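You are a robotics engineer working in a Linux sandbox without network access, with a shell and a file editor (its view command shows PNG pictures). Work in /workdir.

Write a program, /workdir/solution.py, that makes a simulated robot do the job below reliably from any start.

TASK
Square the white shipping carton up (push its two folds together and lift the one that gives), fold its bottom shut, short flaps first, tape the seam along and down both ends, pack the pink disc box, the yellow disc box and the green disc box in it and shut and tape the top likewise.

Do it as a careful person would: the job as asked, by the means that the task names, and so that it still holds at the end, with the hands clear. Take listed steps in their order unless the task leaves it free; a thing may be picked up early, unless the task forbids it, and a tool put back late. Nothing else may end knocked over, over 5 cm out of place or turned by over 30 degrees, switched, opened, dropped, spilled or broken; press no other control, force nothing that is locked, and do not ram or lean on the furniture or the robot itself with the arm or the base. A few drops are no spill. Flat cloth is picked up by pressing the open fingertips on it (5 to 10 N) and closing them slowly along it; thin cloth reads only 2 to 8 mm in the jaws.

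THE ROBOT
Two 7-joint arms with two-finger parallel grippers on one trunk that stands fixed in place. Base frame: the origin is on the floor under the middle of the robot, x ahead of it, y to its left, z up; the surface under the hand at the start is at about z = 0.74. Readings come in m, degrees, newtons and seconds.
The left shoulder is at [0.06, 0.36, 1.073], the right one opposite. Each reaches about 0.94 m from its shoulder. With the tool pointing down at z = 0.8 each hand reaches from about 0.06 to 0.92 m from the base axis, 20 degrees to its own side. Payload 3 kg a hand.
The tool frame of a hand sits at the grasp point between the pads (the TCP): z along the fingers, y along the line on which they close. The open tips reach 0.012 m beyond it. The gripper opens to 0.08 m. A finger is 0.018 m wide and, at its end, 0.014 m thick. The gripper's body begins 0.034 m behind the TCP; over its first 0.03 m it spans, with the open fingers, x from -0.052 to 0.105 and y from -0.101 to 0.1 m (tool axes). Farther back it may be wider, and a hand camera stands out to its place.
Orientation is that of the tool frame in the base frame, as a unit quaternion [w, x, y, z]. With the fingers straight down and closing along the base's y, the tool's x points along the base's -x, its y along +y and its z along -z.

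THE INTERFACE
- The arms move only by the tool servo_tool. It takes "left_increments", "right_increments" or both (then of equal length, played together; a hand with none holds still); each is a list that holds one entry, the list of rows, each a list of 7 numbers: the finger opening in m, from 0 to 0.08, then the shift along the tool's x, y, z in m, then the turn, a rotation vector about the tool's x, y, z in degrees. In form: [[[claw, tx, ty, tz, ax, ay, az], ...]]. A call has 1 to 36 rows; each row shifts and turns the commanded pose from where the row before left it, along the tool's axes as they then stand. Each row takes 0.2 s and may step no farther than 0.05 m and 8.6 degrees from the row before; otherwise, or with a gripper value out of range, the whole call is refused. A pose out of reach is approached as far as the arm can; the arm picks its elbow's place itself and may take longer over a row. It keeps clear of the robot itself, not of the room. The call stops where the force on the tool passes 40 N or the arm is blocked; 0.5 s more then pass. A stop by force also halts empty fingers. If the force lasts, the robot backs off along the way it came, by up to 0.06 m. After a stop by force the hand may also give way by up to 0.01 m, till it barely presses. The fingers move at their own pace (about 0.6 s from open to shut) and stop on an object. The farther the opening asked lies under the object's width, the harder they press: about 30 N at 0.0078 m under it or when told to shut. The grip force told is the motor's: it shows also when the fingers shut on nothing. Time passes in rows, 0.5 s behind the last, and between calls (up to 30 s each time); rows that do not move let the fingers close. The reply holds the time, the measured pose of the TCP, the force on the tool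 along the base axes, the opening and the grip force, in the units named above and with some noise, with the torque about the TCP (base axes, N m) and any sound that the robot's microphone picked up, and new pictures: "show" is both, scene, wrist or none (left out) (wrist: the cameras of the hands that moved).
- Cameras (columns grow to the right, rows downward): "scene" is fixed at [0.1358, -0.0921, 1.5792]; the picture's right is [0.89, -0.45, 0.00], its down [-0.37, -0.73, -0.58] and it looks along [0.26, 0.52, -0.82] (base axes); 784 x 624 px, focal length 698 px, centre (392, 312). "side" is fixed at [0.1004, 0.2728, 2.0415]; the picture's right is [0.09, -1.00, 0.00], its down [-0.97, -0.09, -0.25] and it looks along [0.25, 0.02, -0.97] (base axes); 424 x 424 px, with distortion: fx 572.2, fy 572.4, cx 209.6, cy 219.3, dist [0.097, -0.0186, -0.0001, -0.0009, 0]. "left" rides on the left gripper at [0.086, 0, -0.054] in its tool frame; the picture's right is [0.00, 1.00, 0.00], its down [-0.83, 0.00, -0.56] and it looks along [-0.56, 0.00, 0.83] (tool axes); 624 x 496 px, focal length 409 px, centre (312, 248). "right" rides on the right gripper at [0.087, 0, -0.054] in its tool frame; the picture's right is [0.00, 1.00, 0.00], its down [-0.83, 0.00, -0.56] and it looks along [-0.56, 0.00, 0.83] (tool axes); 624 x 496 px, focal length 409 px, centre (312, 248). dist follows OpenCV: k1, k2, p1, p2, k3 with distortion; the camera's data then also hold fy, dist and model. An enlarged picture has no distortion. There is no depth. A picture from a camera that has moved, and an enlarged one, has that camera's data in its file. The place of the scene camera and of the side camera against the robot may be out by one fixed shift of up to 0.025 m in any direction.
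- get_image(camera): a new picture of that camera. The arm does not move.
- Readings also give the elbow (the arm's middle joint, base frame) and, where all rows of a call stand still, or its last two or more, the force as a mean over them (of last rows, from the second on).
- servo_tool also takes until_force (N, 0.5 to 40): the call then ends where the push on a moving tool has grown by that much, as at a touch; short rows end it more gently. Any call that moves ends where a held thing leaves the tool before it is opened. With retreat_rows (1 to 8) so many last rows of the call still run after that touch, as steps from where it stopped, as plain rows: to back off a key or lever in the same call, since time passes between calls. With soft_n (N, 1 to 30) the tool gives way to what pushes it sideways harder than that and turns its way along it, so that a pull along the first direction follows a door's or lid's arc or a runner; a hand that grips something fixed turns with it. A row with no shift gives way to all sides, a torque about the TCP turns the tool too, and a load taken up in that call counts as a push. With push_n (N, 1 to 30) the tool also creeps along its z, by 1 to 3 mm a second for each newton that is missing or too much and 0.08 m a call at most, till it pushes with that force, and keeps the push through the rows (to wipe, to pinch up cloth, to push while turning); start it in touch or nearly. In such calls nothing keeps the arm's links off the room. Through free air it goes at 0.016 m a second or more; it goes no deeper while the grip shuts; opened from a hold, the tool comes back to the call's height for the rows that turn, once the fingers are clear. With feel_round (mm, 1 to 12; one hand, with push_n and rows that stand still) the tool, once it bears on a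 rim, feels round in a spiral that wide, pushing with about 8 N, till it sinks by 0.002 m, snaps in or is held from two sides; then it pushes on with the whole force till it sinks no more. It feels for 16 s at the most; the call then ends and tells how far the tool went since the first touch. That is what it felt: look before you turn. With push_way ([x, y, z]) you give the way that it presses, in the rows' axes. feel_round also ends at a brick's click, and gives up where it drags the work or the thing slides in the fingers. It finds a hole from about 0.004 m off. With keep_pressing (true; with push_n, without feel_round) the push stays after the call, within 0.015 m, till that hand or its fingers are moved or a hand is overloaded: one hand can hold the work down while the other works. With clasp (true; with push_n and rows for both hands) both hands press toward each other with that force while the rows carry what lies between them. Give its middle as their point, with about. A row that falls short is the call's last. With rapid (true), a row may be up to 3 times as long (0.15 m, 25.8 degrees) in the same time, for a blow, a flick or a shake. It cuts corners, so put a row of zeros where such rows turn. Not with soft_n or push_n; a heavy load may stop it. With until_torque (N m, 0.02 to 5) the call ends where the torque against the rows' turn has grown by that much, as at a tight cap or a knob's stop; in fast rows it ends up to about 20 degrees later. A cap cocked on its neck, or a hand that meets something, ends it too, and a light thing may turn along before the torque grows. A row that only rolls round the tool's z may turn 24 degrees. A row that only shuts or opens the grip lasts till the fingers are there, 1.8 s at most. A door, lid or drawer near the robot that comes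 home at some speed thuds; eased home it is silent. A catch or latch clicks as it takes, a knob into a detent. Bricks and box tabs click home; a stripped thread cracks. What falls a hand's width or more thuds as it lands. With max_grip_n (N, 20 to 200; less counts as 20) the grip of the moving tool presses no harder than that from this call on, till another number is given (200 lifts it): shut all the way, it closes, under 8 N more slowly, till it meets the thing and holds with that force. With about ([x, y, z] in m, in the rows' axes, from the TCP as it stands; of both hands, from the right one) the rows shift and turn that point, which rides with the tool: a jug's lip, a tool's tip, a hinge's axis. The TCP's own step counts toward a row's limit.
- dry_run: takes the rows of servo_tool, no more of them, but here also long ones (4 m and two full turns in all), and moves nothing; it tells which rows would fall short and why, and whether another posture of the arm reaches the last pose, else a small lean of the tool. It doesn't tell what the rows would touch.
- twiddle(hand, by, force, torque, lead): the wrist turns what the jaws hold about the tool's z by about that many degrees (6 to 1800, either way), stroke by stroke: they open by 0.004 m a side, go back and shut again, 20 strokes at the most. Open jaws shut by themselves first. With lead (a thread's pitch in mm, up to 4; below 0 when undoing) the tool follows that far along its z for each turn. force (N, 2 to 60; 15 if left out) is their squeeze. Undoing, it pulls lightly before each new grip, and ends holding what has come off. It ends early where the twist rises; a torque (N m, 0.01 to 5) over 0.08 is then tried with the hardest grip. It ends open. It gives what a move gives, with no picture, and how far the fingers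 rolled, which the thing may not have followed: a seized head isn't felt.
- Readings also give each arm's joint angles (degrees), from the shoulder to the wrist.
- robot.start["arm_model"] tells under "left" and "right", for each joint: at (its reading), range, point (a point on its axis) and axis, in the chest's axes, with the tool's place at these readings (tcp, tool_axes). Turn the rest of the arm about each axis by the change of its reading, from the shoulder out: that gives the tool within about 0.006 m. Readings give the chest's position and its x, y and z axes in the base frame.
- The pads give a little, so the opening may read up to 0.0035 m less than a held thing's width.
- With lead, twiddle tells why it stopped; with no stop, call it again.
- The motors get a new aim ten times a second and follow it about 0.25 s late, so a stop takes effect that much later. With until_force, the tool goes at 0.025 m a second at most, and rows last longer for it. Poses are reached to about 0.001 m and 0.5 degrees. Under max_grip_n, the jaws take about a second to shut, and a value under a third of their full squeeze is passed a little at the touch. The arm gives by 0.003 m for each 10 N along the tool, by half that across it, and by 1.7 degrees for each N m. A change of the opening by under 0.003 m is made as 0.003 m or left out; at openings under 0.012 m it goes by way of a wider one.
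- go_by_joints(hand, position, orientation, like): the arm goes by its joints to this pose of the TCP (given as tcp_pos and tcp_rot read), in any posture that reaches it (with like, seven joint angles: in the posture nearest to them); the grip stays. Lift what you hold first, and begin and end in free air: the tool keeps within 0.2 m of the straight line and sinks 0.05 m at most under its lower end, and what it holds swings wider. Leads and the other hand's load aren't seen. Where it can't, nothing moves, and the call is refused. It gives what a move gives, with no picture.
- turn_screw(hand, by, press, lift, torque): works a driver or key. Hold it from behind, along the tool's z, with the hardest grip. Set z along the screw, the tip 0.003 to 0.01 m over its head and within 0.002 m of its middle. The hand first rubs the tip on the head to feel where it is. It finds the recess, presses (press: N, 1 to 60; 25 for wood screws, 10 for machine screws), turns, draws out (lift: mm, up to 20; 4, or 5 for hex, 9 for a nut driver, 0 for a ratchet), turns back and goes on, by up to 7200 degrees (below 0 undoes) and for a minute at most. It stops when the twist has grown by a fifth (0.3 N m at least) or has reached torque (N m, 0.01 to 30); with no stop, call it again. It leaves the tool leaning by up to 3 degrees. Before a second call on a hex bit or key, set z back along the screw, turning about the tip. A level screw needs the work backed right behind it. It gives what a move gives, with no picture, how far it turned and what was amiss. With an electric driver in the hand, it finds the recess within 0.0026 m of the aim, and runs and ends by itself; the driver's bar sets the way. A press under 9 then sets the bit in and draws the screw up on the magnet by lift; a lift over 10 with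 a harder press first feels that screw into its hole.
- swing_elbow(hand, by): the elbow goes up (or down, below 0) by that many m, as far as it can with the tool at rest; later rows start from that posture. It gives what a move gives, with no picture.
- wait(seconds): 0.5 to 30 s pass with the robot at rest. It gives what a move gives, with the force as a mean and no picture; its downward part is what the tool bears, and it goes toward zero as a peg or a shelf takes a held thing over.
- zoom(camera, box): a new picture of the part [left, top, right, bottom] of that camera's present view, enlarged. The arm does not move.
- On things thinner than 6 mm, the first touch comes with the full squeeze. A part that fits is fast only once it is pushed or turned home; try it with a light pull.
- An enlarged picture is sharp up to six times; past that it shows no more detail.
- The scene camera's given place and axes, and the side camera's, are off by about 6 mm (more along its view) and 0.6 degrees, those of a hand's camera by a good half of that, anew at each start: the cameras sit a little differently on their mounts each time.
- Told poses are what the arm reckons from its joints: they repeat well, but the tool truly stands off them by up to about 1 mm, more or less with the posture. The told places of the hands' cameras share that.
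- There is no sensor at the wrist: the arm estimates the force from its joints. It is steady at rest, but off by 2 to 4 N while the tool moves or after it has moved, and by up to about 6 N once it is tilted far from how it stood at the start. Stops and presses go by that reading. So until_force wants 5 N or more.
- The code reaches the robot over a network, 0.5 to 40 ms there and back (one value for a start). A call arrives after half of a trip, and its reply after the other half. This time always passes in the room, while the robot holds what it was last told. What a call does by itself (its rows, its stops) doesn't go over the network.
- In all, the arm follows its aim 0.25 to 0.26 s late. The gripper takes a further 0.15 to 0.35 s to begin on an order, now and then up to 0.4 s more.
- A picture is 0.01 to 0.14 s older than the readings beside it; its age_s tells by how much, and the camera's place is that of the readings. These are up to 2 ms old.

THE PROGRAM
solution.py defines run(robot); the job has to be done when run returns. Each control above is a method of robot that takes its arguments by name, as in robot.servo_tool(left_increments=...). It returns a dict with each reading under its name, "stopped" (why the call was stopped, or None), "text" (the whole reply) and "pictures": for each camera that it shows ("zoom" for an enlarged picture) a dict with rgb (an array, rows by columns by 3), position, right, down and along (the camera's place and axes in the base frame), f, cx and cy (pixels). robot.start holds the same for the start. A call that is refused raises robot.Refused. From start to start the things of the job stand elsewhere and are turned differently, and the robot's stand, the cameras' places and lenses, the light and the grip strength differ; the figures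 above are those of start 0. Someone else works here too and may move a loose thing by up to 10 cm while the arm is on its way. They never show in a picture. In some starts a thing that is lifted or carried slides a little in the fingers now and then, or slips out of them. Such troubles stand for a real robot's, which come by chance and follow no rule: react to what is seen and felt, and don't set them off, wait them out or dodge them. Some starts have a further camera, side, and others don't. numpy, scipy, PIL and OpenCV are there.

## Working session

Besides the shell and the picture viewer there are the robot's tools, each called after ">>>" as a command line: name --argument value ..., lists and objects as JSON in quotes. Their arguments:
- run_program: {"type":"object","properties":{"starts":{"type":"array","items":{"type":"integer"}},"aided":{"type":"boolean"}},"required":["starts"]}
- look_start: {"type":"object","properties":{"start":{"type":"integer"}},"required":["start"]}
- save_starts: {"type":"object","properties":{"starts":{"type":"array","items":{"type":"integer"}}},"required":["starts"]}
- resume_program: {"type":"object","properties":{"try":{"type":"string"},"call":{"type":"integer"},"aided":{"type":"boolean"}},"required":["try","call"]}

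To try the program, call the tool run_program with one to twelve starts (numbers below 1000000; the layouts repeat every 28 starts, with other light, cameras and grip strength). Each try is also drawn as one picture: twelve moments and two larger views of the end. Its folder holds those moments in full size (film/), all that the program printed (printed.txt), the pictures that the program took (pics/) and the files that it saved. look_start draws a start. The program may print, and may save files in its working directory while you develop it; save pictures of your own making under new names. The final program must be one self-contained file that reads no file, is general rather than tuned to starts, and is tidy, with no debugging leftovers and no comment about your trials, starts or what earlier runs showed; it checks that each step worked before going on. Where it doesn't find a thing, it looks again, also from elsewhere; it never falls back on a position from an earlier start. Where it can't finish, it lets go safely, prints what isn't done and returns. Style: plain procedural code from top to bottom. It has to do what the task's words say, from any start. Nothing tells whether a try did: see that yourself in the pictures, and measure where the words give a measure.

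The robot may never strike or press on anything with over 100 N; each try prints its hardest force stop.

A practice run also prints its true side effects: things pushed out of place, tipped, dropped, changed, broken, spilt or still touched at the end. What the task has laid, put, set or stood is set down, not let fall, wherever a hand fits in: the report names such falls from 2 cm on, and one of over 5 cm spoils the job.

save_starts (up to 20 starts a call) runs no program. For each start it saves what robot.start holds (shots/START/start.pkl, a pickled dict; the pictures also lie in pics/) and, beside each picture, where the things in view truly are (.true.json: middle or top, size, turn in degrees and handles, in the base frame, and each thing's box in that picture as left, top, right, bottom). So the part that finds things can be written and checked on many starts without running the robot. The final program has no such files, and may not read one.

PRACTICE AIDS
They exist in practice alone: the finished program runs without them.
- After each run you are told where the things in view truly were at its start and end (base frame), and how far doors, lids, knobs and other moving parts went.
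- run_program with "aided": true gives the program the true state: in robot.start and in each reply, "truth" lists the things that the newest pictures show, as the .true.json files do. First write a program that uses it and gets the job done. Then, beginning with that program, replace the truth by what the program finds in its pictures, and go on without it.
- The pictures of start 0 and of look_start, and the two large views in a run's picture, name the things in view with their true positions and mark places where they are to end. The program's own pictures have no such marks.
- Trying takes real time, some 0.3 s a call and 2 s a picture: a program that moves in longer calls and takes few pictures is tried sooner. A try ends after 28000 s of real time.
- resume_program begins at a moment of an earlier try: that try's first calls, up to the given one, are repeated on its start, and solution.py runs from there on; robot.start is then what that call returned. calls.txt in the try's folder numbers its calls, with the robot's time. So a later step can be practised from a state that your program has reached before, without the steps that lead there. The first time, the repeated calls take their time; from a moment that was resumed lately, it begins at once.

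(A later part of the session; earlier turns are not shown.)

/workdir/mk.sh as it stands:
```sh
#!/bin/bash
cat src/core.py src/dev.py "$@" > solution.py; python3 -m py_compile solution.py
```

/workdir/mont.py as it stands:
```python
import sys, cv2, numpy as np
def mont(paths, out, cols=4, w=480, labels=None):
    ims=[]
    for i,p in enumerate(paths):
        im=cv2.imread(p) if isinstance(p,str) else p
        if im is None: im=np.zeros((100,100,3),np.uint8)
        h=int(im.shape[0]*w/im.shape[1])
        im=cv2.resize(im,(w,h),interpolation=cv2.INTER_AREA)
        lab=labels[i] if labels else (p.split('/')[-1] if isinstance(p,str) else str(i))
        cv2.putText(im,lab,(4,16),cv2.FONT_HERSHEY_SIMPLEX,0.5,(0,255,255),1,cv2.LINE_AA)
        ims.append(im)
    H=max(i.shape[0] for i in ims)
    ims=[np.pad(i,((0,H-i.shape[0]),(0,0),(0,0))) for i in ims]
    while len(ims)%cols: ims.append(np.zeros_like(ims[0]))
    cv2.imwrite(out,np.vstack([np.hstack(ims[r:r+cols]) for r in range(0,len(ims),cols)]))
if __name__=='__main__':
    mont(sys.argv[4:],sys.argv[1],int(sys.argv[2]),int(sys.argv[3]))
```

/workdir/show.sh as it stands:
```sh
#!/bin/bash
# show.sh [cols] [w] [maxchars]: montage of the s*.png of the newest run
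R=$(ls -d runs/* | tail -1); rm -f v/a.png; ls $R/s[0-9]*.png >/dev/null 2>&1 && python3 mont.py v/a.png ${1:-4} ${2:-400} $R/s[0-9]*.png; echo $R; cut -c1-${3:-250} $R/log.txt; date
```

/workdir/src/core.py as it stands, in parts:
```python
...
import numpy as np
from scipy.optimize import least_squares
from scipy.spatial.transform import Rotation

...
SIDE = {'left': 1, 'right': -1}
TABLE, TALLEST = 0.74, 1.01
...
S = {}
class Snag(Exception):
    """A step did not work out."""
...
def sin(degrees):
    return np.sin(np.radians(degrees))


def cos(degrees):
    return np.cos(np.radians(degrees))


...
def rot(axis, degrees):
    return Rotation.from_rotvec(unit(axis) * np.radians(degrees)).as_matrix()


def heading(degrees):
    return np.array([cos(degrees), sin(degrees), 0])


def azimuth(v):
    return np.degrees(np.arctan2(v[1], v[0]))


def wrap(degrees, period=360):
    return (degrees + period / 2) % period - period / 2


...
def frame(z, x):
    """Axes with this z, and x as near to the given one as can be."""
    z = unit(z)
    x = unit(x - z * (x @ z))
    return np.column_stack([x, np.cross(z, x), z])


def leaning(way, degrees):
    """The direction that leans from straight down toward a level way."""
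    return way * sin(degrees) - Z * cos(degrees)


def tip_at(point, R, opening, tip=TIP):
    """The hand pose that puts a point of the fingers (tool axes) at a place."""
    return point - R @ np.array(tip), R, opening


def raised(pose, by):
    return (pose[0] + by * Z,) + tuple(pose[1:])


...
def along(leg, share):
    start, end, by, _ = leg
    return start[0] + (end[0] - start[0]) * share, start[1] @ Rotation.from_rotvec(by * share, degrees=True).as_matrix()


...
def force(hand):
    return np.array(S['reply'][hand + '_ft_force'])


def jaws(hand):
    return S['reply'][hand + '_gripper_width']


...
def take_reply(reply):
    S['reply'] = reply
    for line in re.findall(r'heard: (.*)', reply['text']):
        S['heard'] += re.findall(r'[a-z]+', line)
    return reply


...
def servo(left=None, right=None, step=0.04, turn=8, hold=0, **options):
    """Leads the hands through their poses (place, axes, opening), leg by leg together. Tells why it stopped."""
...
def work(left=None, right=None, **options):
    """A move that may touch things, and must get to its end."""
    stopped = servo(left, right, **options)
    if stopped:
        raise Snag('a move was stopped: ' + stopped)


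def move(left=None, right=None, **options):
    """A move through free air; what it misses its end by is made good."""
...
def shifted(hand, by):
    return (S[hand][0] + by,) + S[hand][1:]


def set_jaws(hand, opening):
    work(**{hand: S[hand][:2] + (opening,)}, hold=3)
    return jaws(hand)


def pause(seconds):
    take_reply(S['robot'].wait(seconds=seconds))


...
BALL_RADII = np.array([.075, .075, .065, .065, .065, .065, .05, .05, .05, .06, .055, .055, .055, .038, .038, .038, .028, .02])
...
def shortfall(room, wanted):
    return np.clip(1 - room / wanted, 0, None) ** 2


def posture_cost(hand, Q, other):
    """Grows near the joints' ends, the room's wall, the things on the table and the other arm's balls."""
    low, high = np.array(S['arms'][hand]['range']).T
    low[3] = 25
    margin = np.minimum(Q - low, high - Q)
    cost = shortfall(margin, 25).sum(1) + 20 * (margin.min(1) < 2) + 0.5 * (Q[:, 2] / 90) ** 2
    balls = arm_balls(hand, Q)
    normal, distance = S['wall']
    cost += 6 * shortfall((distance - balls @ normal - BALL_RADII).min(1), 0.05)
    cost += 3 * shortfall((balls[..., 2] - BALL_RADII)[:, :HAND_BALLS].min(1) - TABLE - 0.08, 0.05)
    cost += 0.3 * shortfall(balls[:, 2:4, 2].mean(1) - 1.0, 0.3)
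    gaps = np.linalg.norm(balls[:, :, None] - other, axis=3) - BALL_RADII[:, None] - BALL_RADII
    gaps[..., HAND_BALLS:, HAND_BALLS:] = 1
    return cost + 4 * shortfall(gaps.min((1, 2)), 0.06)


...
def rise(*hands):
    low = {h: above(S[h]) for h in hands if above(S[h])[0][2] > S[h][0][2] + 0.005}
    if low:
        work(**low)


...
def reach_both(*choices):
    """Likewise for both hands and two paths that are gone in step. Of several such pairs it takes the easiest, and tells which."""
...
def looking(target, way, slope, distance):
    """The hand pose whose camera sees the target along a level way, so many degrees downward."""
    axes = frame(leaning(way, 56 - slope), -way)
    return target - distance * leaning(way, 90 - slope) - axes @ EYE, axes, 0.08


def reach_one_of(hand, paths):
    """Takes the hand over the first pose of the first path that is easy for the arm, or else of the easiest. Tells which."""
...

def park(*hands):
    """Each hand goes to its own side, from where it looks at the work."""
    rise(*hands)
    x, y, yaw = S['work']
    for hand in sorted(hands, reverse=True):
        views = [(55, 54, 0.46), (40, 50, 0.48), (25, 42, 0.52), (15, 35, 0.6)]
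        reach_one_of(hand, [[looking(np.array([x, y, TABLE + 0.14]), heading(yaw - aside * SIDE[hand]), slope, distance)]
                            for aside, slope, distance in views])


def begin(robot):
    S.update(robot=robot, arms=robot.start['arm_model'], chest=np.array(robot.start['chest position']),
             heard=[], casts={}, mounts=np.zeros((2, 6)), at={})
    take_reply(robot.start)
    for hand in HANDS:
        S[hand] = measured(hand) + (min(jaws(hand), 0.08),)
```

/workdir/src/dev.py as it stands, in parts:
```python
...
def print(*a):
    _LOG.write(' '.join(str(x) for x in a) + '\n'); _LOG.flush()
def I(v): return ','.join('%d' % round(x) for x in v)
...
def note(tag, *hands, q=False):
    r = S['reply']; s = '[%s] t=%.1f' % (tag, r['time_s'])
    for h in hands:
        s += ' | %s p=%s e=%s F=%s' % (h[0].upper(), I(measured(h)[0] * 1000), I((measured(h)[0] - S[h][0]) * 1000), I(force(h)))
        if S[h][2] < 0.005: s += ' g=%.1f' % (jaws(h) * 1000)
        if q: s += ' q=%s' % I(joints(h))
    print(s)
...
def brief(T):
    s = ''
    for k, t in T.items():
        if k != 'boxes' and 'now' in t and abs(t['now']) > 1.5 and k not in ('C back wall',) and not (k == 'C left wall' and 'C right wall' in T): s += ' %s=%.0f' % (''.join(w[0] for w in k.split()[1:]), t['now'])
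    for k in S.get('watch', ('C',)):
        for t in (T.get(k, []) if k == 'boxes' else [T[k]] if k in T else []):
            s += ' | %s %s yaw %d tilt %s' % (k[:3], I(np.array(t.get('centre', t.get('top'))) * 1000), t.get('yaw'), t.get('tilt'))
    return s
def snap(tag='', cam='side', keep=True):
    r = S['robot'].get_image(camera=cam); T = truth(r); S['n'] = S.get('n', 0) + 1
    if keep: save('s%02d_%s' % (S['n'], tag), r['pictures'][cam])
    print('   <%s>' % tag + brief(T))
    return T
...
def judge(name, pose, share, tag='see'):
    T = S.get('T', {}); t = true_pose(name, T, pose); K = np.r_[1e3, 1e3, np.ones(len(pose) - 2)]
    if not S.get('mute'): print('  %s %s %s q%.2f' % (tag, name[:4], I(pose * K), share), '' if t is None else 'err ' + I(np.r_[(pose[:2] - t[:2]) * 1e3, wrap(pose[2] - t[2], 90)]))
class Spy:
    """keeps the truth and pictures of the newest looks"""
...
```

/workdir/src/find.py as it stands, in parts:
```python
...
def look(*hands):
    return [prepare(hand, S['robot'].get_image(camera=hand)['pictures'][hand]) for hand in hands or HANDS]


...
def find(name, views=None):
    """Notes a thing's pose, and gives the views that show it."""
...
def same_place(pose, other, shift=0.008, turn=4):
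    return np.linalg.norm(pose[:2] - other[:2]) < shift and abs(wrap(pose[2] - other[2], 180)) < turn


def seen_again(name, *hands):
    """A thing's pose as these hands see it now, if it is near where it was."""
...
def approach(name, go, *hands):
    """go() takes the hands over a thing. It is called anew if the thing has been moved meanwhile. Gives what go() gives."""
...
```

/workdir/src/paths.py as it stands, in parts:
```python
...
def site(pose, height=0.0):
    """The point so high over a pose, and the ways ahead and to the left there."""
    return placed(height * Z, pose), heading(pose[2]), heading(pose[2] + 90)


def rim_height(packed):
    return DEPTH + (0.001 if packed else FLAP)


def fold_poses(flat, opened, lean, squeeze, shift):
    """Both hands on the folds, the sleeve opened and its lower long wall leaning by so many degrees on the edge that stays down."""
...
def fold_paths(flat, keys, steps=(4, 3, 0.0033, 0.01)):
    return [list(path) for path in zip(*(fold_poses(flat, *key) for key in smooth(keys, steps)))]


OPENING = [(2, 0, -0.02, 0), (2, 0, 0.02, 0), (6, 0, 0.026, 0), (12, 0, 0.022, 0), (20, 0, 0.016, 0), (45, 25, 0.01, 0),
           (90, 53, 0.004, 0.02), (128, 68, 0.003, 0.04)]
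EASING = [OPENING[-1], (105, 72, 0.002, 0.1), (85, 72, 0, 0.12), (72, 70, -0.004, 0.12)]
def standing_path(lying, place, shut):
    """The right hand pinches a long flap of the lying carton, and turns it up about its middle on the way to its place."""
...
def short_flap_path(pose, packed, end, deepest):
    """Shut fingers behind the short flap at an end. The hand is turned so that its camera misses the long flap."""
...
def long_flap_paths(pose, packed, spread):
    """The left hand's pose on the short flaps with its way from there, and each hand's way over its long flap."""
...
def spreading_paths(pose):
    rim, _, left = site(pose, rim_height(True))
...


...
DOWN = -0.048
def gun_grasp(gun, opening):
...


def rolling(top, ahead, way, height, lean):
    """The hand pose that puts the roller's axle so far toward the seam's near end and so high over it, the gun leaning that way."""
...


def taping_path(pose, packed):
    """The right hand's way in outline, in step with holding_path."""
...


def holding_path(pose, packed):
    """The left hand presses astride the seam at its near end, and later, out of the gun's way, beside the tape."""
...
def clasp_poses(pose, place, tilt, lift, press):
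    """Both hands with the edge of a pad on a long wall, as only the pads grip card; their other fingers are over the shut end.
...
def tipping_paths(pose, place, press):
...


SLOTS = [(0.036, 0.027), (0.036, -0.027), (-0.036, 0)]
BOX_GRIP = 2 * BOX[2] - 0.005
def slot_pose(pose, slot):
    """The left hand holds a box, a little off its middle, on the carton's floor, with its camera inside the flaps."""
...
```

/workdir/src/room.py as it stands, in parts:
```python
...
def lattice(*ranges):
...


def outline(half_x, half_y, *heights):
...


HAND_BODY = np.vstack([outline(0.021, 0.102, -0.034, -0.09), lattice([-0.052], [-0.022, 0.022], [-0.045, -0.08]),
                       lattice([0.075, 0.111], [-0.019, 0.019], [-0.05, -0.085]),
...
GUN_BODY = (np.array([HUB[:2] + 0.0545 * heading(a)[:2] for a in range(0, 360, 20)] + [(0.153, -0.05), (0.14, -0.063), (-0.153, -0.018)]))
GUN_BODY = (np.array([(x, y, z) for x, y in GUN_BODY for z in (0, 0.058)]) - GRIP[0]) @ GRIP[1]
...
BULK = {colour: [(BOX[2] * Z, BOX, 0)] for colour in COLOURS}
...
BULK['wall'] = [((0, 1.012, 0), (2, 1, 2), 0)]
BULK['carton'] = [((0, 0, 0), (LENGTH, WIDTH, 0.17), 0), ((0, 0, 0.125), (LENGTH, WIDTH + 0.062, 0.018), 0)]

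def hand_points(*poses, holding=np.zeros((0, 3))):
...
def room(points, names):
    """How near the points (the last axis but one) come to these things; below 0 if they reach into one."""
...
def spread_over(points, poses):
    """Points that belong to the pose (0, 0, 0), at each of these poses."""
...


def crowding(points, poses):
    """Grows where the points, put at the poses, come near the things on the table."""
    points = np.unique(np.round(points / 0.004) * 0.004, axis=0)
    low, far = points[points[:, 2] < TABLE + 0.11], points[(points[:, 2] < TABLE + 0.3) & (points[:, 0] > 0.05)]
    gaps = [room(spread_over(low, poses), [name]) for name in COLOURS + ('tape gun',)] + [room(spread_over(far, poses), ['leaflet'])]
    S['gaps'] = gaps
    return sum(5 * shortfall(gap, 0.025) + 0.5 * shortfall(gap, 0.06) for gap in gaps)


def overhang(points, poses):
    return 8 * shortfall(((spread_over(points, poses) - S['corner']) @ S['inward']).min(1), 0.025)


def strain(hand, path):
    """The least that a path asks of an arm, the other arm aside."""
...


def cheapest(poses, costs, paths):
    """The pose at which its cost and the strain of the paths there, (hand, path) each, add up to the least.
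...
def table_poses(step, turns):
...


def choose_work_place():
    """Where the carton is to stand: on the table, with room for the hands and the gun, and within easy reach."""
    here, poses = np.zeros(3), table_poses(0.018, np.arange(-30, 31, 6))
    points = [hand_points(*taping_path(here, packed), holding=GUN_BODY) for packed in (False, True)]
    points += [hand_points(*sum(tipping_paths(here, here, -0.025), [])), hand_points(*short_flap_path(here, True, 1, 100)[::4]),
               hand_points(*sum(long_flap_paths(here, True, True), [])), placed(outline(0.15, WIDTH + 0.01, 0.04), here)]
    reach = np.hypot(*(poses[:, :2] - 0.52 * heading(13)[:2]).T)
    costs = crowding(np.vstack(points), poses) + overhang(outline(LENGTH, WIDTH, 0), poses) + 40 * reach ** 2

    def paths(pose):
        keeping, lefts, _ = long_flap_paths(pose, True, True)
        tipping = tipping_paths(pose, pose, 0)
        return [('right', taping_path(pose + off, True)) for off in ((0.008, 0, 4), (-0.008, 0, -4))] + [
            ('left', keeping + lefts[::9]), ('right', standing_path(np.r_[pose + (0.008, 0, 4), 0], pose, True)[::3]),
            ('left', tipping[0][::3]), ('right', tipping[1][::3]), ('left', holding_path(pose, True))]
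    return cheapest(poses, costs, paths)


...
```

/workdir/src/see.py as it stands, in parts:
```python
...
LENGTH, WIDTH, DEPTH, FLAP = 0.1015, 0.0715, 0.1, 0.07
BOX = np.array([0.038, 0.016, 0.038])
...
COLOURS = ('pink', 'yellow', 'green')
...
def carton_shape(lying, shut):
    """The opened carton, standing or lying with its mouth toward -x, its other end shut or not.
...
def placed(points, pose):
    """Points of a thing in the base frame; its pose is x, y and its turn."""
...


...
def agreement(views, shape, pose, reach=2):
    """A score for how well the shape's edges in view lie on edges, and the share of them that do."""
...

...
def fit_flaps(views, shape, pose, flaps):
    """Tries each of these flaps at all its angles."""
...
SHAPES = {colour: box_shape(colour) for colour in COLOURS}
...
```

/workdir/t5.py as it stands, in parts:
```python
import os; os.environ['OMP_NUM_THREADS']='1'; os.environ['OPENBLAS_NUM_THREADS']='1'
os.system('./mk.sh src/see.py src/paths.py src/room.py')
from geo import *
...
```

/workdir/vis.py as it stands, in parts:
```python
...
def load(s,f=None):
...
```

```bash
cd /workdir; python3 - <<'E'
s=open('src/core.py').read()
s=s.replace("""    cost += 6 * shortfall((distance - balls @ normal - BALL_RADII).min(1), 0.05)
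""","""    to_wall = distance - balls @ normal - BALL_RADII
    cost += 6 * shortfall(to_wall[:, :10].min(1), 0.05) + shortfall(to_wall[:, 10:].min(1), 0.03)
""")
open('src/core.py','w').write(s)
s=open('src/room.py').read()
a=s.index('def crowding'); b=s.index('def overhang')
s=s[:a]+'''def crowding(points, poses, moving=np.inf):
    """Grows where the points, put at the poses, come near the things on the table. A box costs no more than moving it."""
    points = np.unique(np.round(points / 0.004) * 0.004, axis=0)
    cost, S['gaps'] = 0, []
    for name, height in [(colour, 0.11) for colour in COLOURS] + [('tape gun', 0.11), ('leaflet', 0.3)]:
        gap = room(spread_over(points[points[:, 2] < TABLE + height], poses), [name])
        S['gaps'].append(gap)
        cost = cost + np.minimum(5 * shortfall(gap, 0.025) + 0.5 * shortfall(gap, 0.06), moving if name in COLOURS else np.inf)
    return cost


'''+s[b:]
a=s.index('def choose_work_place')
s=s[:a]+'''def work_sweep(pose):
    """Points of all that comes near the table while the carton that stands at a pose is worked on."""
    points = [hand_points(*taping_path(pose, packed), holding=GUN_BODY) for packed in (False, True)]
    return np.vstack(points + [hand_points(*sum(tipping_paths(pose, pose, -0.025), [])), hand_points(*short_flap_path(pose, True, 1, 100)[::4]),
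                               hand_points(*sum(long_flap_paths(pose, True, True), [])), placed(slab(0.15, WIDTH + 0.01, 0.04), pose)])


def flat_sweep(flat):
    return np.vstack([hand_points(*sum(fold_paths(flat, OPENING + EASING, (12, 9, 0.02, 0.03)), [])), placed(slab(0.12, 0.17, 0.01), flat)])


def choose_work_place():
    """Where the carton is to stand: on the table, with room for the hands and the gun, and within easy reach."""
    poses = table_poses(0.018, np.arange(-30, 31, 6))
    reach = np.hypot(*(poses[:, :2] - 0.52 * heading(13)[:2]).T)
    costs = crowding(work_sweep(np.zeros(3)), poses, 3) + overhang(outline(LENGTH, WIDTH, 0), poses) + 40 * reach ** 2

    def paths(pose):
        keeping, lefts, _ = long_flap_paths(pose, True, True)
        tipping = tipping_paths(pose, pose, 0)
        return [('right', taping_path(pose + off, True)) for off in ((0.008, 0, 4), (-0.008, 0, -4))] + [
            ('left', keeping + lefts[::9]), ('right', standing_path(np.r_[pose + (0.008, 0, 4), 0], pose, True)[::3]),
            ('left', tipping[0][::3]), ('right', tipping[1][::3]), ('left', holding_path(pose, True))]
    return cheapest(poses, costs, paths)


def lying_pose(flat):
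    """Where the carton that is squared up from this flat pose comes to lie."""
    return np.r_[placed(0.048 * Y, flat)[:2], flat[2], 16]


def choose_flat_place(flat, work):
    """Where the flat carton is to lie, so that the hands get at its folds and can take it on to the work place."""
    poses = np.vstack([flat, table_poses(0.015, np.arange(-35, 26, 5))])
    costs = crowding(flat_sweep(np.zeros(3)), poses, 2) + overhang(outline(0.05, 0.15, 0), poses)
    costs += 40 * ((poses[:, :2] - work[:2]) ** 2).sum(1) + (wrap(poses[:, 2] - work[2]) / 40) ** 2
    costs[0] -= 1

    def paths(pose):
        folding = fold_paths(pose, OPENING + EASING, (30, 30, 1, 1))
        return [('right', standing_path(lying_pose(pose + (0.008, 0, 4)), work, False)[::3]), ('left', folding[0]), ('right', folding[1])]
    return cheapest(poses, costs, paths)


def drag_route(start, goal):
    """The flat carton's poses on its way, by the place where it has the most room to turn."""
    turn, vias = wrap(goal[2] - start[2]), (start[:2] + goal[:2]) / 2 + lattice(*[np.arange(-0.15, 0.16, 0.025)] * 2)
    routes = np.array([[start, (*via, start[2] + first * turn), (*via, start[2] + second * turn), (*goal[:2], start[2] + turn)]
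                       for via in vias for first, second in ((0.5, 0.5), (0, 0.5), (0.5, 1), (0, 1))])
    poses = np.concatenate([routes[:, :-1] + share * np.diff(routes, axis=1) for share in (0.25, 0.5, 0.75, 1)], 1)
    costs = crowding(placed(outline(0.12, 0.17, 0.01), np.zeros(3)), poses.reshape(-1, 3)) + overhang(outline(0.04, 0.04, 0), poses.reshape(-1, 3))
    costs = costs.reshape(len(routes), -1)
    lengths = np.linalg.norm(np.diff(routes[..., :2], axis=1), axis=2).sum(1)
    return list(routes[np.argmin(costs.max(1) + costs.mean(1) + 8 * lengths)])


def other_things(colour):
    return [name for name in S['at'] if name in BULK and name not in [colour] + S['packed']]


def box_grasp(box, askew=0, off=0.012, lean=0):
    way = heading(box[2] + askew)
    return placed(np.array([off, 0, BOX_GRIP]), box), frame(leaning(way, lean), way), 0.08 if askew else 0.056


def box_grasps(colour):
    """The grasps of a box that the hand has room for, the squarest first, each with the box's pose as the hand faces it."""
    found = []
    for way, askew, off, lean in lattice((0, 180), (0, -15, 15, -30, 30, -42, 42, -52, 52), (-0.012, 0, 0.012), (0, -15, 15)):
        box = S['at'][colour] + (0, 0, way)
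        grasp = box_grasp(box, askew, off, lean)
        gap = room(hand_points(grasp, raised(grasp, 0.025), raised(grasp, 0.05)), other_things(colour))
        found += [(abs(askew) / 15 + abs(lean) / 15 + (off != 0.012) / 2 + 3 * shortfall(gap, 0.02), box, grasp)] * int(gap > 0.005)
    return [entry[1:] for entry in sorted(found, key=lambda entry: entry[0])]


def free_place(colour, box, grasp, kept_clear):
    """Where a box that is held by this grasp can be slid to: out of the way of the points, and with room for a square grasp."""
    here, others = np.zeros(3), other_things(colour)
    poses = box + lattice(*[np.arange(-0.16, 0.17, 0.02)] * 2, np.arange(-75, 76, 15))
    body = placed(outline(BOX[0], BOX[1] + 0.005, 0.01, 2 * BOX[2]), here)
    hand = (hand_points(grasp) - placed(0 * Z, box)) @ rot(Z, box[2]) + TABLE * Z
    askew = wrap(azimuth(grasp[1][:, 0]) - box[2])
    costs = 6 * np.linalg.norm(poses[:, :2] - box[:2], axis=1) + np.abs(poses[:, 2] - box[2]) / 90 + overhang(body, poses)
    costs += 4 * shortfall(cKDTree(kept_clear).query(spread_over(body, poses))[0].min(1), 0.04)
    costs += 2 * shortfall(room(spread_over(body, poses), others), 0.035)
    for turn in (0, askew):
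        costs += 2 * shortfall(np.max([room(spread_over(hand_points(box_grasp(here + (0, 0, turn + way))), poses), others)
                                       for way in (0, 180)], 0), 0.03)
    for k in np.argsort(costs)[:300]:
        way = box + np.linspace(0, 1, 8)[:, None] * (poses[k] - box)
        gaps = room(spread_over(np.vstack([body, hand]), way), others)
        if gaps.min() > min(gaps[0], 0.008) - 0.003:
            yield poses[k]
'''
s=s.replace("HAND_BODY =",'''def slab(half_x, half_y, height):
    return lattice(*(np.linspace(-half, half, 2 + int(half / 0.012)) for half in (half_x, half_y)), [height])


HAND_BODY =''',1)
s=s.replace("BULK['carton'] =","BULK['flat carton'] = [((0, 0, 0), (0.12, 0.17, 0.012), 0)]\nBULK['carton'] =")
open('src/room.py','w').write(s)
s=open('src/core.py').read()
s=s.replace("from scipy.optimize import least_squares\n","from scipy.spatial import cKDTree\n").replace("at={})","at={}, packed=[], held={})")
open('src/core.py','w').write(s)
E
cat > src/job.py <<'E'


# ---------------------------------------------------------------- making room

def grip(hand, least, most, what):
    if not least < set_jaws(hand, 0.0) < most:
        raise Snag('the %s does not sit in the hand' % what)


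def withdraw(hand, opening, by=0.05):
    set_jaws(hand, opening)
    S['held'].pop(hand, None)
    work(**{hand: shifted(hand, -by * S[hand][1][:, 2])}, step=0.01)


def lower_onto_box(colour, grasp):
    """Takes the left hand down round a box, by where it sees the box from close by. Gives the box's pose, or None if it is gone."""
    move(left=raised(grasp, 0.05))
    box, seen = S['at'][colour], seen_again(colour, 'left')
    if seen is None:
        return None
    S['at'][colour] = seen
    grasp = carried_along(grasp, box, seen)
    move(left=raised(grasp, 0.03), step=0.015)
    work(left=grasp, step=0.006, until_force=8)
    return seen


def carried_along(pose, start, end):
    """Where a hand's pose goes if it rides on a thing that goes from start to end."""
    turn = rot(Z, end[2] - start[2])
    return placed(0 * Z, end) + turn @ (pose[0] - placed(0 * Z, start)), turn @ pose[1], pose[2]


def shift_box(colour, kept_clear):
    """Slides a box to a place where it is in nobody's way and can be taken squarely."""
    def go():
        options = [(box, grasp, goal) for box, grasp in box_grasps(colour)[:6]
                   for goal in itertools.islice(free_place(colour, box, grasp, kept_clear), 0, 12, 6)]
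        return options[reach_one_of('left', [[grasp, carried_along(grasp, box, goal)] for box, grasp, goal in options])]

    box, grasp, goal = approach(colour, go, 'left')
    print('   shift', colour, I(box * (1e3, 1e3, 1)), I(goal * (1e3, 1e3, 1)), 'askew %d' % wrap(azimuth(grasp[1][:, 0]) - box[2]))
    if lower_onto_box(colour, grasp) is None:
        raise Snag('the %s box is not where it was' % colour)
    grip('left', 0.027, 0.07, colour + ' box')
    note('grip', 'left')
    there = carried_along(grasp, box, goal)[:2] + (0.0,)
    work(left=[raised(S['left'], 0.003), raised(there, 0.003), there], step=0.006, turn=4)
    withdraw('left', grasp[2])
    S['at'][colour] = goal
    rise('left')
    find(colour, look('left'))


def make_room(points):
    """Shifts the boxes that stand too near these points."""
    for colour in COLOURS:
        if colour not in S['packed'] and room(points, [colour]) < 0.014:
            shift_box(colour, points)
            park('left')


def drag_flat_carton(goal):
    """Open fingertips press on the carton's middle and take it along."""
    def go():
        route = drag_route(S['at']['flat carton'], goal)
        options = [(hand, [tip_at(placed(0.012 * Z, at), frame(-Z, heading(at[2] - goal[2] + S['work'][2] + turn)), 0.08) for at in route])
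                   for hand in HANDS for turn in (180, 135, 225)]
        hand, path = min(options, key=lambda option: strain(*option))
        print('   route', hand, [I(at * (1e3, 1e3, 1)) for at in route])
        reach(hand, path)
        return hand, path

    hand, path = approach('flat carton', go, *HANDS)
    move(**{hand: raised(path[0], 0.012)}, step=0.02)
    free = force(hand)[2]
    for depth in np.arange(0.003, 0.014, 0.002):
        work(**{hand: raised(path[0], -depth)}, step=0.005, hold=2)
        if force(hand)[2] - free > 8:
            break
    work(**{hand: [raised(pose, -depth) for pose in path]}, step=0.007, turn=3, hold=2)
    work(**{hand: shifted(hand, 0.03 * Z)}, step=0.01)
    park(hand)
    find('flat carton')


def lay_out():
    """Chooses where to work, clears that place of boxes and brings the flat carton there."""
    S['work'] = choose_work_place()
    print('   work', I(S['work'] * (1e3, 1e3, 1)), S['dbg'])
    goal = choose_flat_place(S['at']['flat carton'], S['work'])
    print('   flat', I(goal * (1e3, 1e3, 1)), S['dbg'])
    make_room(np.vstack([work_sweep(S['work']), flat_sweep(goal)]))
    for _ in range(4):
        if same_place(S['at']['flat carton'], goal, 0.012, 5):
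            return
        drag_flat_carton(goal)
    raise Snag('the flat carton does not come to its place')


# ---------------------------------------------------------------- squaring the carton up and turning it over

FAR, NEAR, LEFT, RIGHT = 4, 5, 6, 7


def see_carton(lying, shut, pose, *flaps):
    """Parks the hands and finds the carton, which should be like this, and the angles of these flaps."""
    SHAPES['carton'], S['at']['carton'] = carton_shape(lying, shut), np.r_[pose, np.zeros(8 - len(pose))]
    park(*HANDS)
    views = find('carton')
    S['at']['carton'] = fit_flaps(views, SHAPES['carton'], S['at']['carton'], flaps)
    judge('carton', S['at']['carton'], agreement(views, SHAPES['carton'], S['at']['carton'])[1], 'flaps')
    print('     truth', brief(S['T']))
    return S['at']['carton']


def square_up():
    """Pushes the folds together and lifts them, well past square, as the card springs back. Leaves it on a short wall."""
    def go():
        flat = S['at']['flat carton']
        wide = [raised(pose, 0.012) for pose in fold_poses(flat, 2, 0, -0.024, 0)]
        reach_both([[first] + path[::5] for first, path in zip(wide, fold_paths(flat, OPENING))])
        return flat, wide

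    flat, wide = approach('flat carton', go, *HANDS)
    opening, aside = fold_paths(flat, OPENING), heading(flat[2] + 90)
    move(*wide, step=0.02)
    work(opening[0][0], opening[1][0], step=0.004)
    work(*opening, hold=2)
    pause(30)
    pause(15)
    work(*fold_paths(flat, EASING))
    work(shifted('left', 0.03 * (Z + aside)), shifted('right', 0.03 * Z - 0.02 * aside), step=0.006)
    see_carton(True, False, lying_pose(flat))
    del S['at']['flat carton']


def stand_up(shut):
    """Pinches a long flap of the lying carton, and stands the carton at the work place with that end on top."""
    def go():
        path = standing_path(S['at']['carton'], S['work'], shut)
        reach('right', path)
        return path

    before, pinch, *swing = approach('carton', go, *HANDS)
    move(right=before)
    work(right=pinch, step=0.01)
    grip('right', 0.0012, 0.006, 'flap')
    work(right=swing, step=0.008, turn=4, hold=2)
    note('stood', 'right')
    set_jaws('right', 0.04)
    work(right=shifted('right', 0.05 * Z), step=0.01)
    see_carton(False, shut, np.r_[S['work'], S['at']['carton'][3]])


def tip_over():
    """Takes the carton between both hands and lays it on its far end, with its mouth toward the robot."""
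    def go():
        pose = S['at']['carton']
        reach_both([[first] + path[::3] for first, path in zip(clasp_poses(pose, pose, 0, 0, -0.025), tipping_paths(pose, S['work'], 0))])
        return pose

    pose = approach('carton', go, *HANDS)
    move(*clasp_poses(pose, pose, 0, 0, -0.025), step=0.02)
    work(*clasp_poses(pose, pose, 0, 0, -0.008), step=0.008, hold=3)
    free = force('left') - force('right')
    for press in np.arange(0.002, 0.013, 0.0015):
        work(*clasp_poses(pose, pose, 0, 0, press), step=0.004, hold=3)
        if (force('left') - force('right') - free) @ heading(pose[2] + 90) > 22:
            break
    else:
        raise Snag('the carton is not between the hands')
    work(*tipping_paths(pose, S['work'], press), step=0.006, turn=3, hold=2)
    note('tipped %.4f' % press, 'left', 'right')
    work(*clasp_poses(pose, S['work'], 90, 0, -0.025), step=0.006)
    see_carton(True, True, S['work'])


# ---------------------------------------------------------------- folding the flaps

def fold_short_flaps(packed):
    """Folds both at once, so that the carton stays where it is, and holds them past level till the creases have set."""
    def go():
        far, near = (short_flap_path(S['at']['carton'], packed, end, 100 if packed else 105) for end in (1, -1))
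        return (near, far) if reach_both((far[::5], near[::5]), (near[::5], far[::5])) else (far, near)

    left, right = approach('carton', go, *HANDS)
    move(left[0], right[0], step=0.02)
    work(left, right)
    note('shorts', 'left', 'right')
    pause(20)
    work(left[:8:-1], right[:8:-1])
    pose = S['at']['carton']
    if see_carton(False, packed, np.r_[pose[:4], 60, 60, pose[LEFT:]], FAR, NEAR)[FAR:LEFT].min() < 35:
        raise Snag('a short flap does not stay folded')


def fold_long_flaps(packed):
    """The left hand keeps the short flaps down till the right long flap lies on them, and then folds the left one."""
    def go():
        keeping, lefts, rights = long_flap_paths(S['at']['carton'], packed, packed)
        reach_both((keeping[:1] + keeping + [lefts[0], lefts[-1]], rights[:1] + rights[-1:] * 5))
        return keeping, lefts, rights

    keeping, lefts, rights = approach('carton', go, *HANDS)
    pose, aside = S['at']['carton'], heading(S['at']['carton'][2] + 90)
    move(raised(keeping[0], 0.056), rights[0], step=0.02)
    work(left=keeping[0], step=0.006, hold=2)
    work(right=rights, step=0.005)
    note('A', 'left', 'right')
    work(left=keeping[1:] + lefts[:1], step=0.02)
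    work(left=lefts, step=0.005)
    work(raised(lefts[-1], -0.0035), raised(rights[-1], -0.0035), hold=2)
    note('B', 'left', 'right')
    pause(20)
    work(lefts[:-7:-1], rights[:-7:-1], step=0.01)
    work(shifted('left', 0.02 * (Z + aside)), shifted('right', 0.02 * (Z - aside)), step=0.01)
    if see_carton(False, packed, np.r_[pose[:3], 0, 70, 70, 50, 50], LEFT, RIGHT)[LEFT:].min() < 30:
        raise Snag('a long flap does not stay folded')


def spread_long_flaps():
    """Bends both long flaps outward, so that the hand can go down to the rim between them."""
    def go():
        paths = spreading_paths(S['at']['carton'])
        reach_both([path[::5] for path in paths])
        return paths

    paths = approach('carton', go, *HANDS)
    move(*(raised(path[0], 0.03) for path in paths), step=0.02)
    work(*paths, step=0.006, hold=10)
    work(*([path[4], path[3], raised(path[3], 0.06)] for path in paths), step=0.01)
    if see_carton(False, True, np.r_[S['at']['carton'][:LEFT], -58, -58], LEFT, RIGHT)[LEFT:].max() > -40:
        raise Snag('a long flap does not stay spread')


# ---------------------------------------------------------------- taping

FAR_WALL = -0.107


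def roll(top, ahead, *keys):
    S['heard'] = []
    work(right=[rolling(top, ahead, *key) for key in keys], step=0.004, turn=3, hold=3)
    print('   %s' % I(np.array(keys[-1]) * [1e3, 1e3, 1]), 'F', I(force('right')), 'g %.1f' % (jaws('right') * 1000), *S['heard'])
    if not 0.018 < jaws('right') < 0.026:
        raise Snag('the tape gun does not sit in the hand')


def bear_on_wall(top, ahead, way, height, lean):
    """Brings the roller in toward an end wall till it presses the tape on. Gives how far along the seam it then is."""
    inward = -np.sign(way)
    roll(top, ahead, (way, height, lean))
    free, loose = force('right'), jaws('right')
    for _ in range(16):
        way += 0.0015 * inward
        roll(top, ahead, (way, height, lean))
        if (force('right') - free) @ ahead * inward > 5.5 or jaws('right') > loose + 0.0003 or inward > 0 and 'rip' in S['heard']:
            return way
    raise Snag('the roller does not meet the wall')


def run_tape(top, ahead, holding):
    """Up the far end, along the seam and down the near end, where tipping the gun back cuts the tape."""
    move(right=[rolling(top, ahead, -0.13, 0.03, -8), rolling(top, ahead, -0.126, DOWN, -8)], step=0.01)
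    free = force('right')[2]
    top = top - (bear_on_wall(top, ahead, -0.12, DOWN, -8) - FAR_WALL) * ahead
    roll(top, ahead, (FAR_WALL, -0.003, -8))
    roll(top, ahead, *[(-0.1 + (FAR_WALL + 0.1) * cos(b), 0.0125 * sin(b) - 0.003, -8) for b in (30, 60, 90)])
    height = 0.0095
    for way in (-0.085, -0.06, -0.03, 0, 0.03, 0.06, 0.1):
        roll(top, ahead, (way, height, np.interp(way, (-0.1, 0, 0.1), (-8, -18, 36))))
        height += np.clip(0.0002 * (force('right')[2] - free - 8), -0.001, 0.002)
        if way == 0:
            work(left=holding[1:5], step=0.02)
            work(left=holding[5], step=0.004, hold=2)
    roll(top, ahead, (0.108, height - 0.001, 40), (0.116, 0.006, 45), (0.122, 0.003, 50))
    way = bear_on_wall(top, ahead, 0.122, -0.008, 56)
    roll(top, ahead, (way, -0.012, 56), (way, DOWN, 56))
    for lean in range(48, 19, -4):
        roll(top, ahead, (way + 0.001, DOWN, lean))
        if 'snap' in S['heard']:
            break
    else:
        raise Snag('the tape is not cut')
    work(right=[rolling(top, ahead, 0.14, DOWN + 0.008, lean), rolling(top, ahead, 0.15, 0.06, lean)], step=0.012)


def take_gun():
    """From over the gun; it is left where it lies if it has been moved."""
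    move(right=raised(gun_grasp(S['at']['tape gun'], 0.07), 0.07))
    gun = seen_again('tape gun', 'right')
    if gun is None:
        raise Snag('the tape gun is not where it was')
    S['at']['tape gun'] = gun
    move(right=raised(gun_grasp(gun, 0.07), 0.04), step=0.02)
    work(right=gun_grasp(gun, 0.07), step=0.008, until_force=8)
    grip('right', 0.019, 0.025, 'tape gun')
    S['held']['right'] = S['right']
    work(right=raised(S['right'], 0.02), step=0.005)
    work(right=raised(S['right'], 0.25), step=0.012)


def put_gun_back():
    home = S['held']['right']
    move(right=raised(home, 0.25), step=0.02, turn=4)
    move(right=raised(home, 0.015), step=0.012)
    servo(right=raised(home, -0.004), step=0.003, until_force=6)
    note('down', 'right')
    withdraw('right', 0.07)


def tape_seam(packed):
    def go():
        pose, grasp = S['at']['carton'], gun_grasp(S['at']['tape gun'], 0.07)
        top, ahead, left = site(pose, rim_height(packed) + 0.0015)
        holding, beside = holding_path(pose, packed), rolling(top - 0.15 * left, ahead, -0.13, 0.03, -8)
        reach_both((holding[:1] * 5 + holding + holding[-1:] * 4, [grasp, raised(grasp, 0.27), beside] + taping_path(pose, packed)))
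        return top, ahead, left, holding, beside

    find('tape gun')
    top, ahead, left, holding, beside = approach('carton', go, 'left')
    move(left=raised(holding[0], 0.06))
    work(left=holding[0], step=0.005, hold=2)
    note('hold', 'left')
    take_gun()
    move(right=beside, step=0.02, turn=4)
    look('right')
    run_tape(top, ahead, holding)
    work(left=raised(holding[-1], 0.06), step=0.01)
    work(right=rolling(top - 0.2 * left, ahead, 0.1, 0.06, 30), step=0.02, turn=4)
    put_gun_back()
    see_carton(False, packed, np.r_[S['at']['carton'][:3], 0, 90, 90, 90, 90])


# ---------------------------------------------------------------- packing

def square_grasps(colour):
    return [grasp for way in (0, 180) for grasp in [box_grasp(S['at'][colour] + (0, 0, way))]
            if room(hand_points(grasp, raised(grasp, 0.025), raised(grasp, 0.05)), other_things(colour)) > 0.008]


def pack(colour):
    """Takes a box by its faces, a little off its middle, and stands it in the carton."""
    def go():
        grasps = square_grasps(colour)
        put = slot_pose(S['at']['carton'], SLOTS[len(S['packed'])])
        return grasps[reach_one_of('left', [[grasp, raised(grasp, 0.2), raised(put, 0.2), put] for grasp in grasps])], put

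    find(colour)
    for _ in range(3):
        if not square_grasps(colour):
            shift_box(colour, placed(slab(0.15, 0.15, 0.04), S['at']['carton']))
    grasp, put = approach(colour, go, 'left')
    if lower_onto_box(colour, grasp) is None:
        raise Snag('the %s box is not where it was' % colour)
    grip('left', 0.028, 0.035, colour + ' box')
    S['held']['left'] = S['left']
    work(left=raised(S['left'], 0.2), step=0.015)
    move(left=[raised(put, 0.2), raised(put, 0.17)], step=0.02, turn=6)
    seen_again('carton', 'right')
    work(left=raised(put, 0.008), step=0.008, hold=2, until_force=8)
    note('in', 'left')
    servo(left=put, step=0.003, until_force=8)
    withdraw('left', 0.037, 0.11)
    S['packed'].append(colour)
    see_carton(False, True, S['at']['carton'])


# ---------------------------------------------------------------- the job

STEPS = [('look the table over', survey), ('bring the flat carton within reach', lay_out), ('square the carton up', square_up),
         ('stand it bottom up', stand_up, False), ('fold the short bottom flaps', fold_short_flaps, False),
         ('fold the long bottom flaps', fold_long_flaps, False), ('tape the bottom', tape_seam, False),
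         ('lay the carton down', tip_over), ('stand it upright', stand_up, True), ('spread the long top flaps', spread_long_flaps),
         *[('pack the %s box' % colour, pack, colour) for colour in COLOURS],
         ('fold the short top flaps', fold_short_flaps, True), ('fold the long top flaps', fold_long_flaps, True),
         ('tape the top', tape_seam, True)]


def run(robot, first=0):
    if not first: begin(Spy(robot))
    for k, (words, step, *arguments) in enumerate(STEPS):
        if k < first: continue
        mark(k, words)
        try:
            step(*arguments)
        except Snag as snag:
            print('SNAG', words, snag); snap('snag', 'scene'); note('snag', 'left', 'right', q=True)
            return
    print('DONE')
E
cat >> src/dev.py <<'E'
def mark(k, words):
    print('== %d %s t=%.0f call=%d g=%d cpu=%.0f' % (k, words, S['reply']['time_s'], S.get('ncalls', 0), S.get('g', 0), time.process_time()))
    if not S.get('offline'): pickle.dump({n: v for n, v in S.items() if n not in ('robot', 'reply', 'pics', 'gaps', 'cams')}, open('state%02d.pkl' % k, 'wb'))
E
./mk.sh src/see.py src/paths.py src/room.py src/find.py src/job.py
```

```text
(no output)
```

>>> run_program --starts '[6]' --aided true

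```text
start 6: the program ran to its end; ended at 62 s after 27 calls; force stops 0; side effects: none; picture: runs/056_start6/film.png
truly, at the start (base frame, m): white shipping carton middle [0.515, 0.251, 0.741], turned -8.0 degrees; disc box middle [0.685, 0.446, 0.778], turned -130.0 degrees; white shipping carton inside top [0.509, 0.206, 0.813], turned -8.0 degrees; disc box middle [0.575, 0.428, 0.778], turned -130.0 degrees; disc box middle [0.475, 0.501, 0.778], turned -166.0 degrees; white shipping carton left top flap middle [0.497, 0.336, 0.747], turned to 0.0 degrees (shut 90.0, open 0.0); white shipping carton left wall middle [0.485, 0.255, 0.747], turned to 2.0 degrees (shut 90.0, open 0.0); white shipping carton front top flap middle [0.527, 0.335, 0.742], turned to 0.0 degrees (shut 90.0, open 0.0); white shipping carton left bottom flap middle [0.473, 0.174, 0.747], turned to 0.0 degrees (shut 90.0, open 0.0); white shipping carton front bottom flap middle [0.503, 0.166, 0.741], turned to 0.0 degrees (shut 90.0, open 0.0); red tape gun middle [0.626, -0.115, 0.769], turned 23.0 degrees; white shipping carton back bottom flap middle [0.641, 0.146, 0.75], turned to 0.0 degrees (shut 90.0, open 0.0); white shipping carton right bottom flap middle [0.671, 0.145, 0.744], turned to -0.0 degrees (shut 90.0, open 0.0); white shipping carton back wall middle [0.653, 0.231, 0.75], turned to 178.0 degrees (shut 90.0, open 0.0); white shipping carton right wall middle [0.683, 0.226, 0.744], turned to 2.0 degrees (shut 90.0, open 0.0); white shipping carton back top flap middle [0.666, 0.315, 0.75], turned to 0.0 degrees (shut 90.0, open 0.0)
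truly, at the end (base frame, m): white shipping carton middle [0.47, 0.197, 0.741], turned -86.0 degrees; disc box middle [0.685, 0.446, 0.778], turned -130.0 degrees; white shipping carton inside top [0.425, 0.194, 0.813], turned -86.0 degrees; disc box middle [0.575, 0.428, 0.778], turned -130.0 degrees; disc box middle [0.475, 0.501, 0.778], turned -166.0 degrees
truly, parts that move: white shipping carton left top flap turns from 90 (shut) to 0 (open) degrees: 0 at the start, 0 to 0 on the way, 0 at the end; white shipping carton left wall turns from 90 (shut) to 0 (open) degrees: 2 at the start, 2 to 2 on the way, 2 at the end; white shipping carton front top flap turns from 90 (shut) to 0 (open) degrees: 0 at the start, 0 to 0.1 on the way, 0.1 at the end; white shipping carton left bottom flap turns from 90 (shut) to 0 (open) degrees: 0 at the start, 0 to 0 on the way, 0 at the end; white shipping carton front bottom flap turns from 90 (shut) to 0 (open) degrees: 0 at the start, 0 to 0.1 on the way, 0.1 at the end; white shipping carton back bottom flap turns from 90 (shut) to 0 (open) degrees: 0 at the start, 0 to 0 on the way, 0 at the end; white shipping carton right bottom flap turns from 90 (shut) to 0 (open) degrees: -0 at the start, -0 to -0 on the way, 0 at the end; white shipping carton back wall turns from 90 (shut) to 0 (open) degrees: 178 at the start, 178 to 178 on the way, 178 at the end
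```

```bash
cd /workdir; ./show.sh 3 424 | tail -n +8
```

```text
  see flat 585,238,82 q0.65 err 1,-3,0
== 1 bring the flat carton within reach t=5 call=5 g=1 cpu=7
   work 512,100,7 0.1+1.2 n=10 gaps 158,53,98,51,40 0.2,0.4,0.0,0.3,0.1,0.0,0.2
   flat 469,129,-4 0.4+2.2 n=20 gaps 109,49,106,24,146 0.0,0.6,1.6
   route left ['585,238,82', '477,134,82', '477,134,39', '469,129,-4']
  again flat 586,238,82 q0.61 
  see flat 475,125,5 q0.64 err 1,-2,1
   route left ['475,125,5', '472,127,5', '472,127,0', '469,129,-4']
SNAG bring the flat carton within reach the left arm has no posture for the next move
   <snag> | C 470,197,741 yaw -86 tilt 0
[snag] t=60.7 | L p=390,235,1201 e=0,0,0 F=1,-2,-2 q=32,-39,-9,136,-5,81,-22 | R p=477,30,1201 e=0,0,0 F=-2,0,1 q=36,0,7,100,1,78,-13
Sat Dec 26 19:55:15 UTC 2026
```

```bash
cd /workdir; python3 - <<'E'
s=open('src/core.py').read()
a=s.index('def park'); b=s.index('def begin')
s=s[:a]+'''def park(*hands, back=0):
    """Each hand goes to its own side, from where it looks at the work; so much farther back if the other needs the room."""
    rise(*hands)
    x, y, yaw = S['work']
    for hand in sorted(hands, reverse=True):
        views = [(55, 54, 0.46), (40, 50, 0.48), (25, 42, 0.52), (15, 35, 0.6)]
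        reach_one_of(hand, [[looking(np.array([x, y, TABLE + 0.14]), heading(yaw - aside * SIDE[hand]), slope - 50 * back, distance + back)]
                            for aside, slope, distance in views])


def make_way(hand):
    park(HANDS[hand == 'left'], back=0.14)


'''+s[b:]
open('src/core.py','w').write(s)
s=open('src/job.py').read()
s=s.replace("        reach(hand, path)\n","        make_way(hand)\n        reach(hand, path)\n")
s=s.replace("        reach('right', path)\n","        make_way('right')\n        reach('right', path)\n")
s=s.replace("    box, grasp, goal = approach(colour, go, 'left')","    make_way('left')\n    box, grasp, goal = approach(colour, go, 'left')")
s=s.replace("    find(colour)\n    for _ in range(3):","    make_way('left')\n    find(colour)\n    for _ in range(3):")
s=s.replace("    park(*HANDS)\n    views = find('carton')","    S['form'] = lying, shut\n    park(*HANDS)\n    views = find('carton')")
a=s.index('def run(')
s=s[:a]
open('src/job.py','w').write(s)
E
cat > src/x1.py <<'E'


def run(robot):
    first = 0
    if RESUME:
        folder, first = RESUME
        S.update(pickle.load(open('/workdir/runs/%s/state%02d.pkl' % (folder, first), 'rb'))); S['robot'] = Spy(robot); take_reply(robot.start)
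        if 'form' in S: SHAPES['carton'] = carton_shape(*S['form'])
    else: begin(Spy(robot))
    for k, (words, step, *arguments) in enumerate(STEPS):
        if k < first: continue
        if k > LAST: return
        mark(k, words)
        try:
            step(*arguments)
        except Snag as snag:
            print('SNAG', words, snag); snap('snag', 'scene'); note('snag', 'left', 'right', q=True)
            return
    print('DONE')
E
cat > b.sh <<'E'
#!/bin/bash
# b.sh [folder step] [last]: builds solution.py, for a fresh or a resumed run
if [ -n "$2" ]; then echo "RESUME=('$1',$2); LAST=${3:-99}" > src/_r.py; grep "^== $2 " runs/$1/log.txt; else echo "RESUME=None; LAST=${1:-99}" > src/_r.py; fi
./mk.sh src/see.py src/paths.py src/room.py src/find.py src/job.py src/_r.py src/x1.py
E
chmod +x b.sh; ./b.sh
```

```text
(no output)
```

>>> run_program --starts '[6]' --aided true

```text
start 6: the program ran to its end; ended at 645 s after 277 calls; force stops 1, the hardest at 40 N; side effects: none; picture: runs/057_start6/film.png
truly, at the start (base frame, m): white shipping carton middle [0.515, 0.251, 0.741], turned -8.0 degrees; disc box middle [0.685, 0.446, 0.778], turned -130.0 degrees; white shipping carton inside top [0.509, 0.206, 0.813], turned -8.0 degrees; disc box middle [0.575, 0.428, 0.778], turned -130.0 degrees; disc box middle [0.475, 0.501, 0.778], turned -166.0 degrees; white shipping carton left top flap middle [0.497, 0.336, 0.747], turned to 0.0 degrees (shut 90.0, open 0.0); white shipping carton left wall middle [0.485, 0.255, 0.747], turned to 2.0 degrees (shut 90.0, open 0.0); white shipping carton front top flap middle [0.527, 0.335, 0.742], turned to 0.0 degrees (shut 90.0, open 0.0); white shipping carton left bottom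 flap middle [0.473, 0.174, 0.747], turned to 0.0 degrees (shut 90.0, open 0.0); white shipping carton front bottom flap middle [0.503, 0.166, 0.741], turned to 0.0 degrees (shut 90.0, open 0.0); red tape gun middle [0.626, -0.115, 0.769], turned 23.0 degrees; white shipping carton back bottom flap middle [0.641, 0.146, 0.75], turned to 0.0 degrees (shut 90.0, open 0.0); white shipping carton right bottom flap middle [0.671, 0.145, 0.744], turned to -0.0 degrees (shut 90.0, open 0.0); white shipping carton back wall middle [0.653, 0.231, 0.75], turned to 178.0 degrees (shut 90.0, open 0.0); white shipping carton right wall middle [0.683, 0.226, 0.744], turned to 2.0 degrees (shut 90.0, open 0.0); white shipping carton back top flap middle [0.666, 0.315, 0.75], turned to 0.0 degrees (shut 90.0, open 0.0)
truly, at the end (base frame, m): white shipping carton middle [0.503, 0.173, 0.791], turned 7.0 degrees; disc box middle [0.557, 0.134, 0.784], turned 7.0 degrees; white shipping carton inside top [0.512, 0.101, 0.747], turned 7.0 degrees; disc box middle [0.564, 0.079, 0.784], turned 7.0 degrees; disc box middle [0.475, 0.501, 0.778], turned -166.0 degrees; white shipping carton front top flap middle [0.5, 0.203, 0.859], turned to -59.9 degrees (shut 90.0, open 0.0); white shipping carton right top flap middle [0.612, 0.113, 0.873], turned to 1.0 degrees (shut 90.0, open 0.0)
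truly, parts that move: white shipping carton left top flap turns from 90 (shut) to 0 (open) degrees: 0 at the start, 0 to 1.4 on the way, 1.3 at the end; white shipping carton left wall turns from 90 (shut) to 0 (open) degrees: 2 at the start, 2 to 131.5 on the way, 89.9 at the end; white shipping carton front top flap turns from 90 (shut) to 0 (open) degrees: 0 at the start, -109.9 to 5.7 on the way, -59.9 at the end; white shipping carton left bottom flap turns from 90 (shut) to 0 (open) degrees: 0 at the start, 0 to 107.9 on the way, 89.8 at the end; white shipping carton front bottom flap turns from 90 (shut) to 0 (open) degrees: 0 at the start, -1.5 to 90.3 on the way, 90.1 at the end; white shipping carton back bottom flap turns from 90 (shut) to 0 (open) degrees: 0 at the start, -1.6 to 90.3 on the way, 90 at the end; white shipping carton right bottom flap turns from 90 (shut) to 0 (open) degrees: -0 at the start, -0 to 109.1 on the way, 89.8 at the end; white shipping carton back wall turns from 90 (shut) to 0 (open) degrees: 178 at the start, 48.5 to 178 on the way, 90.1 at the end
```

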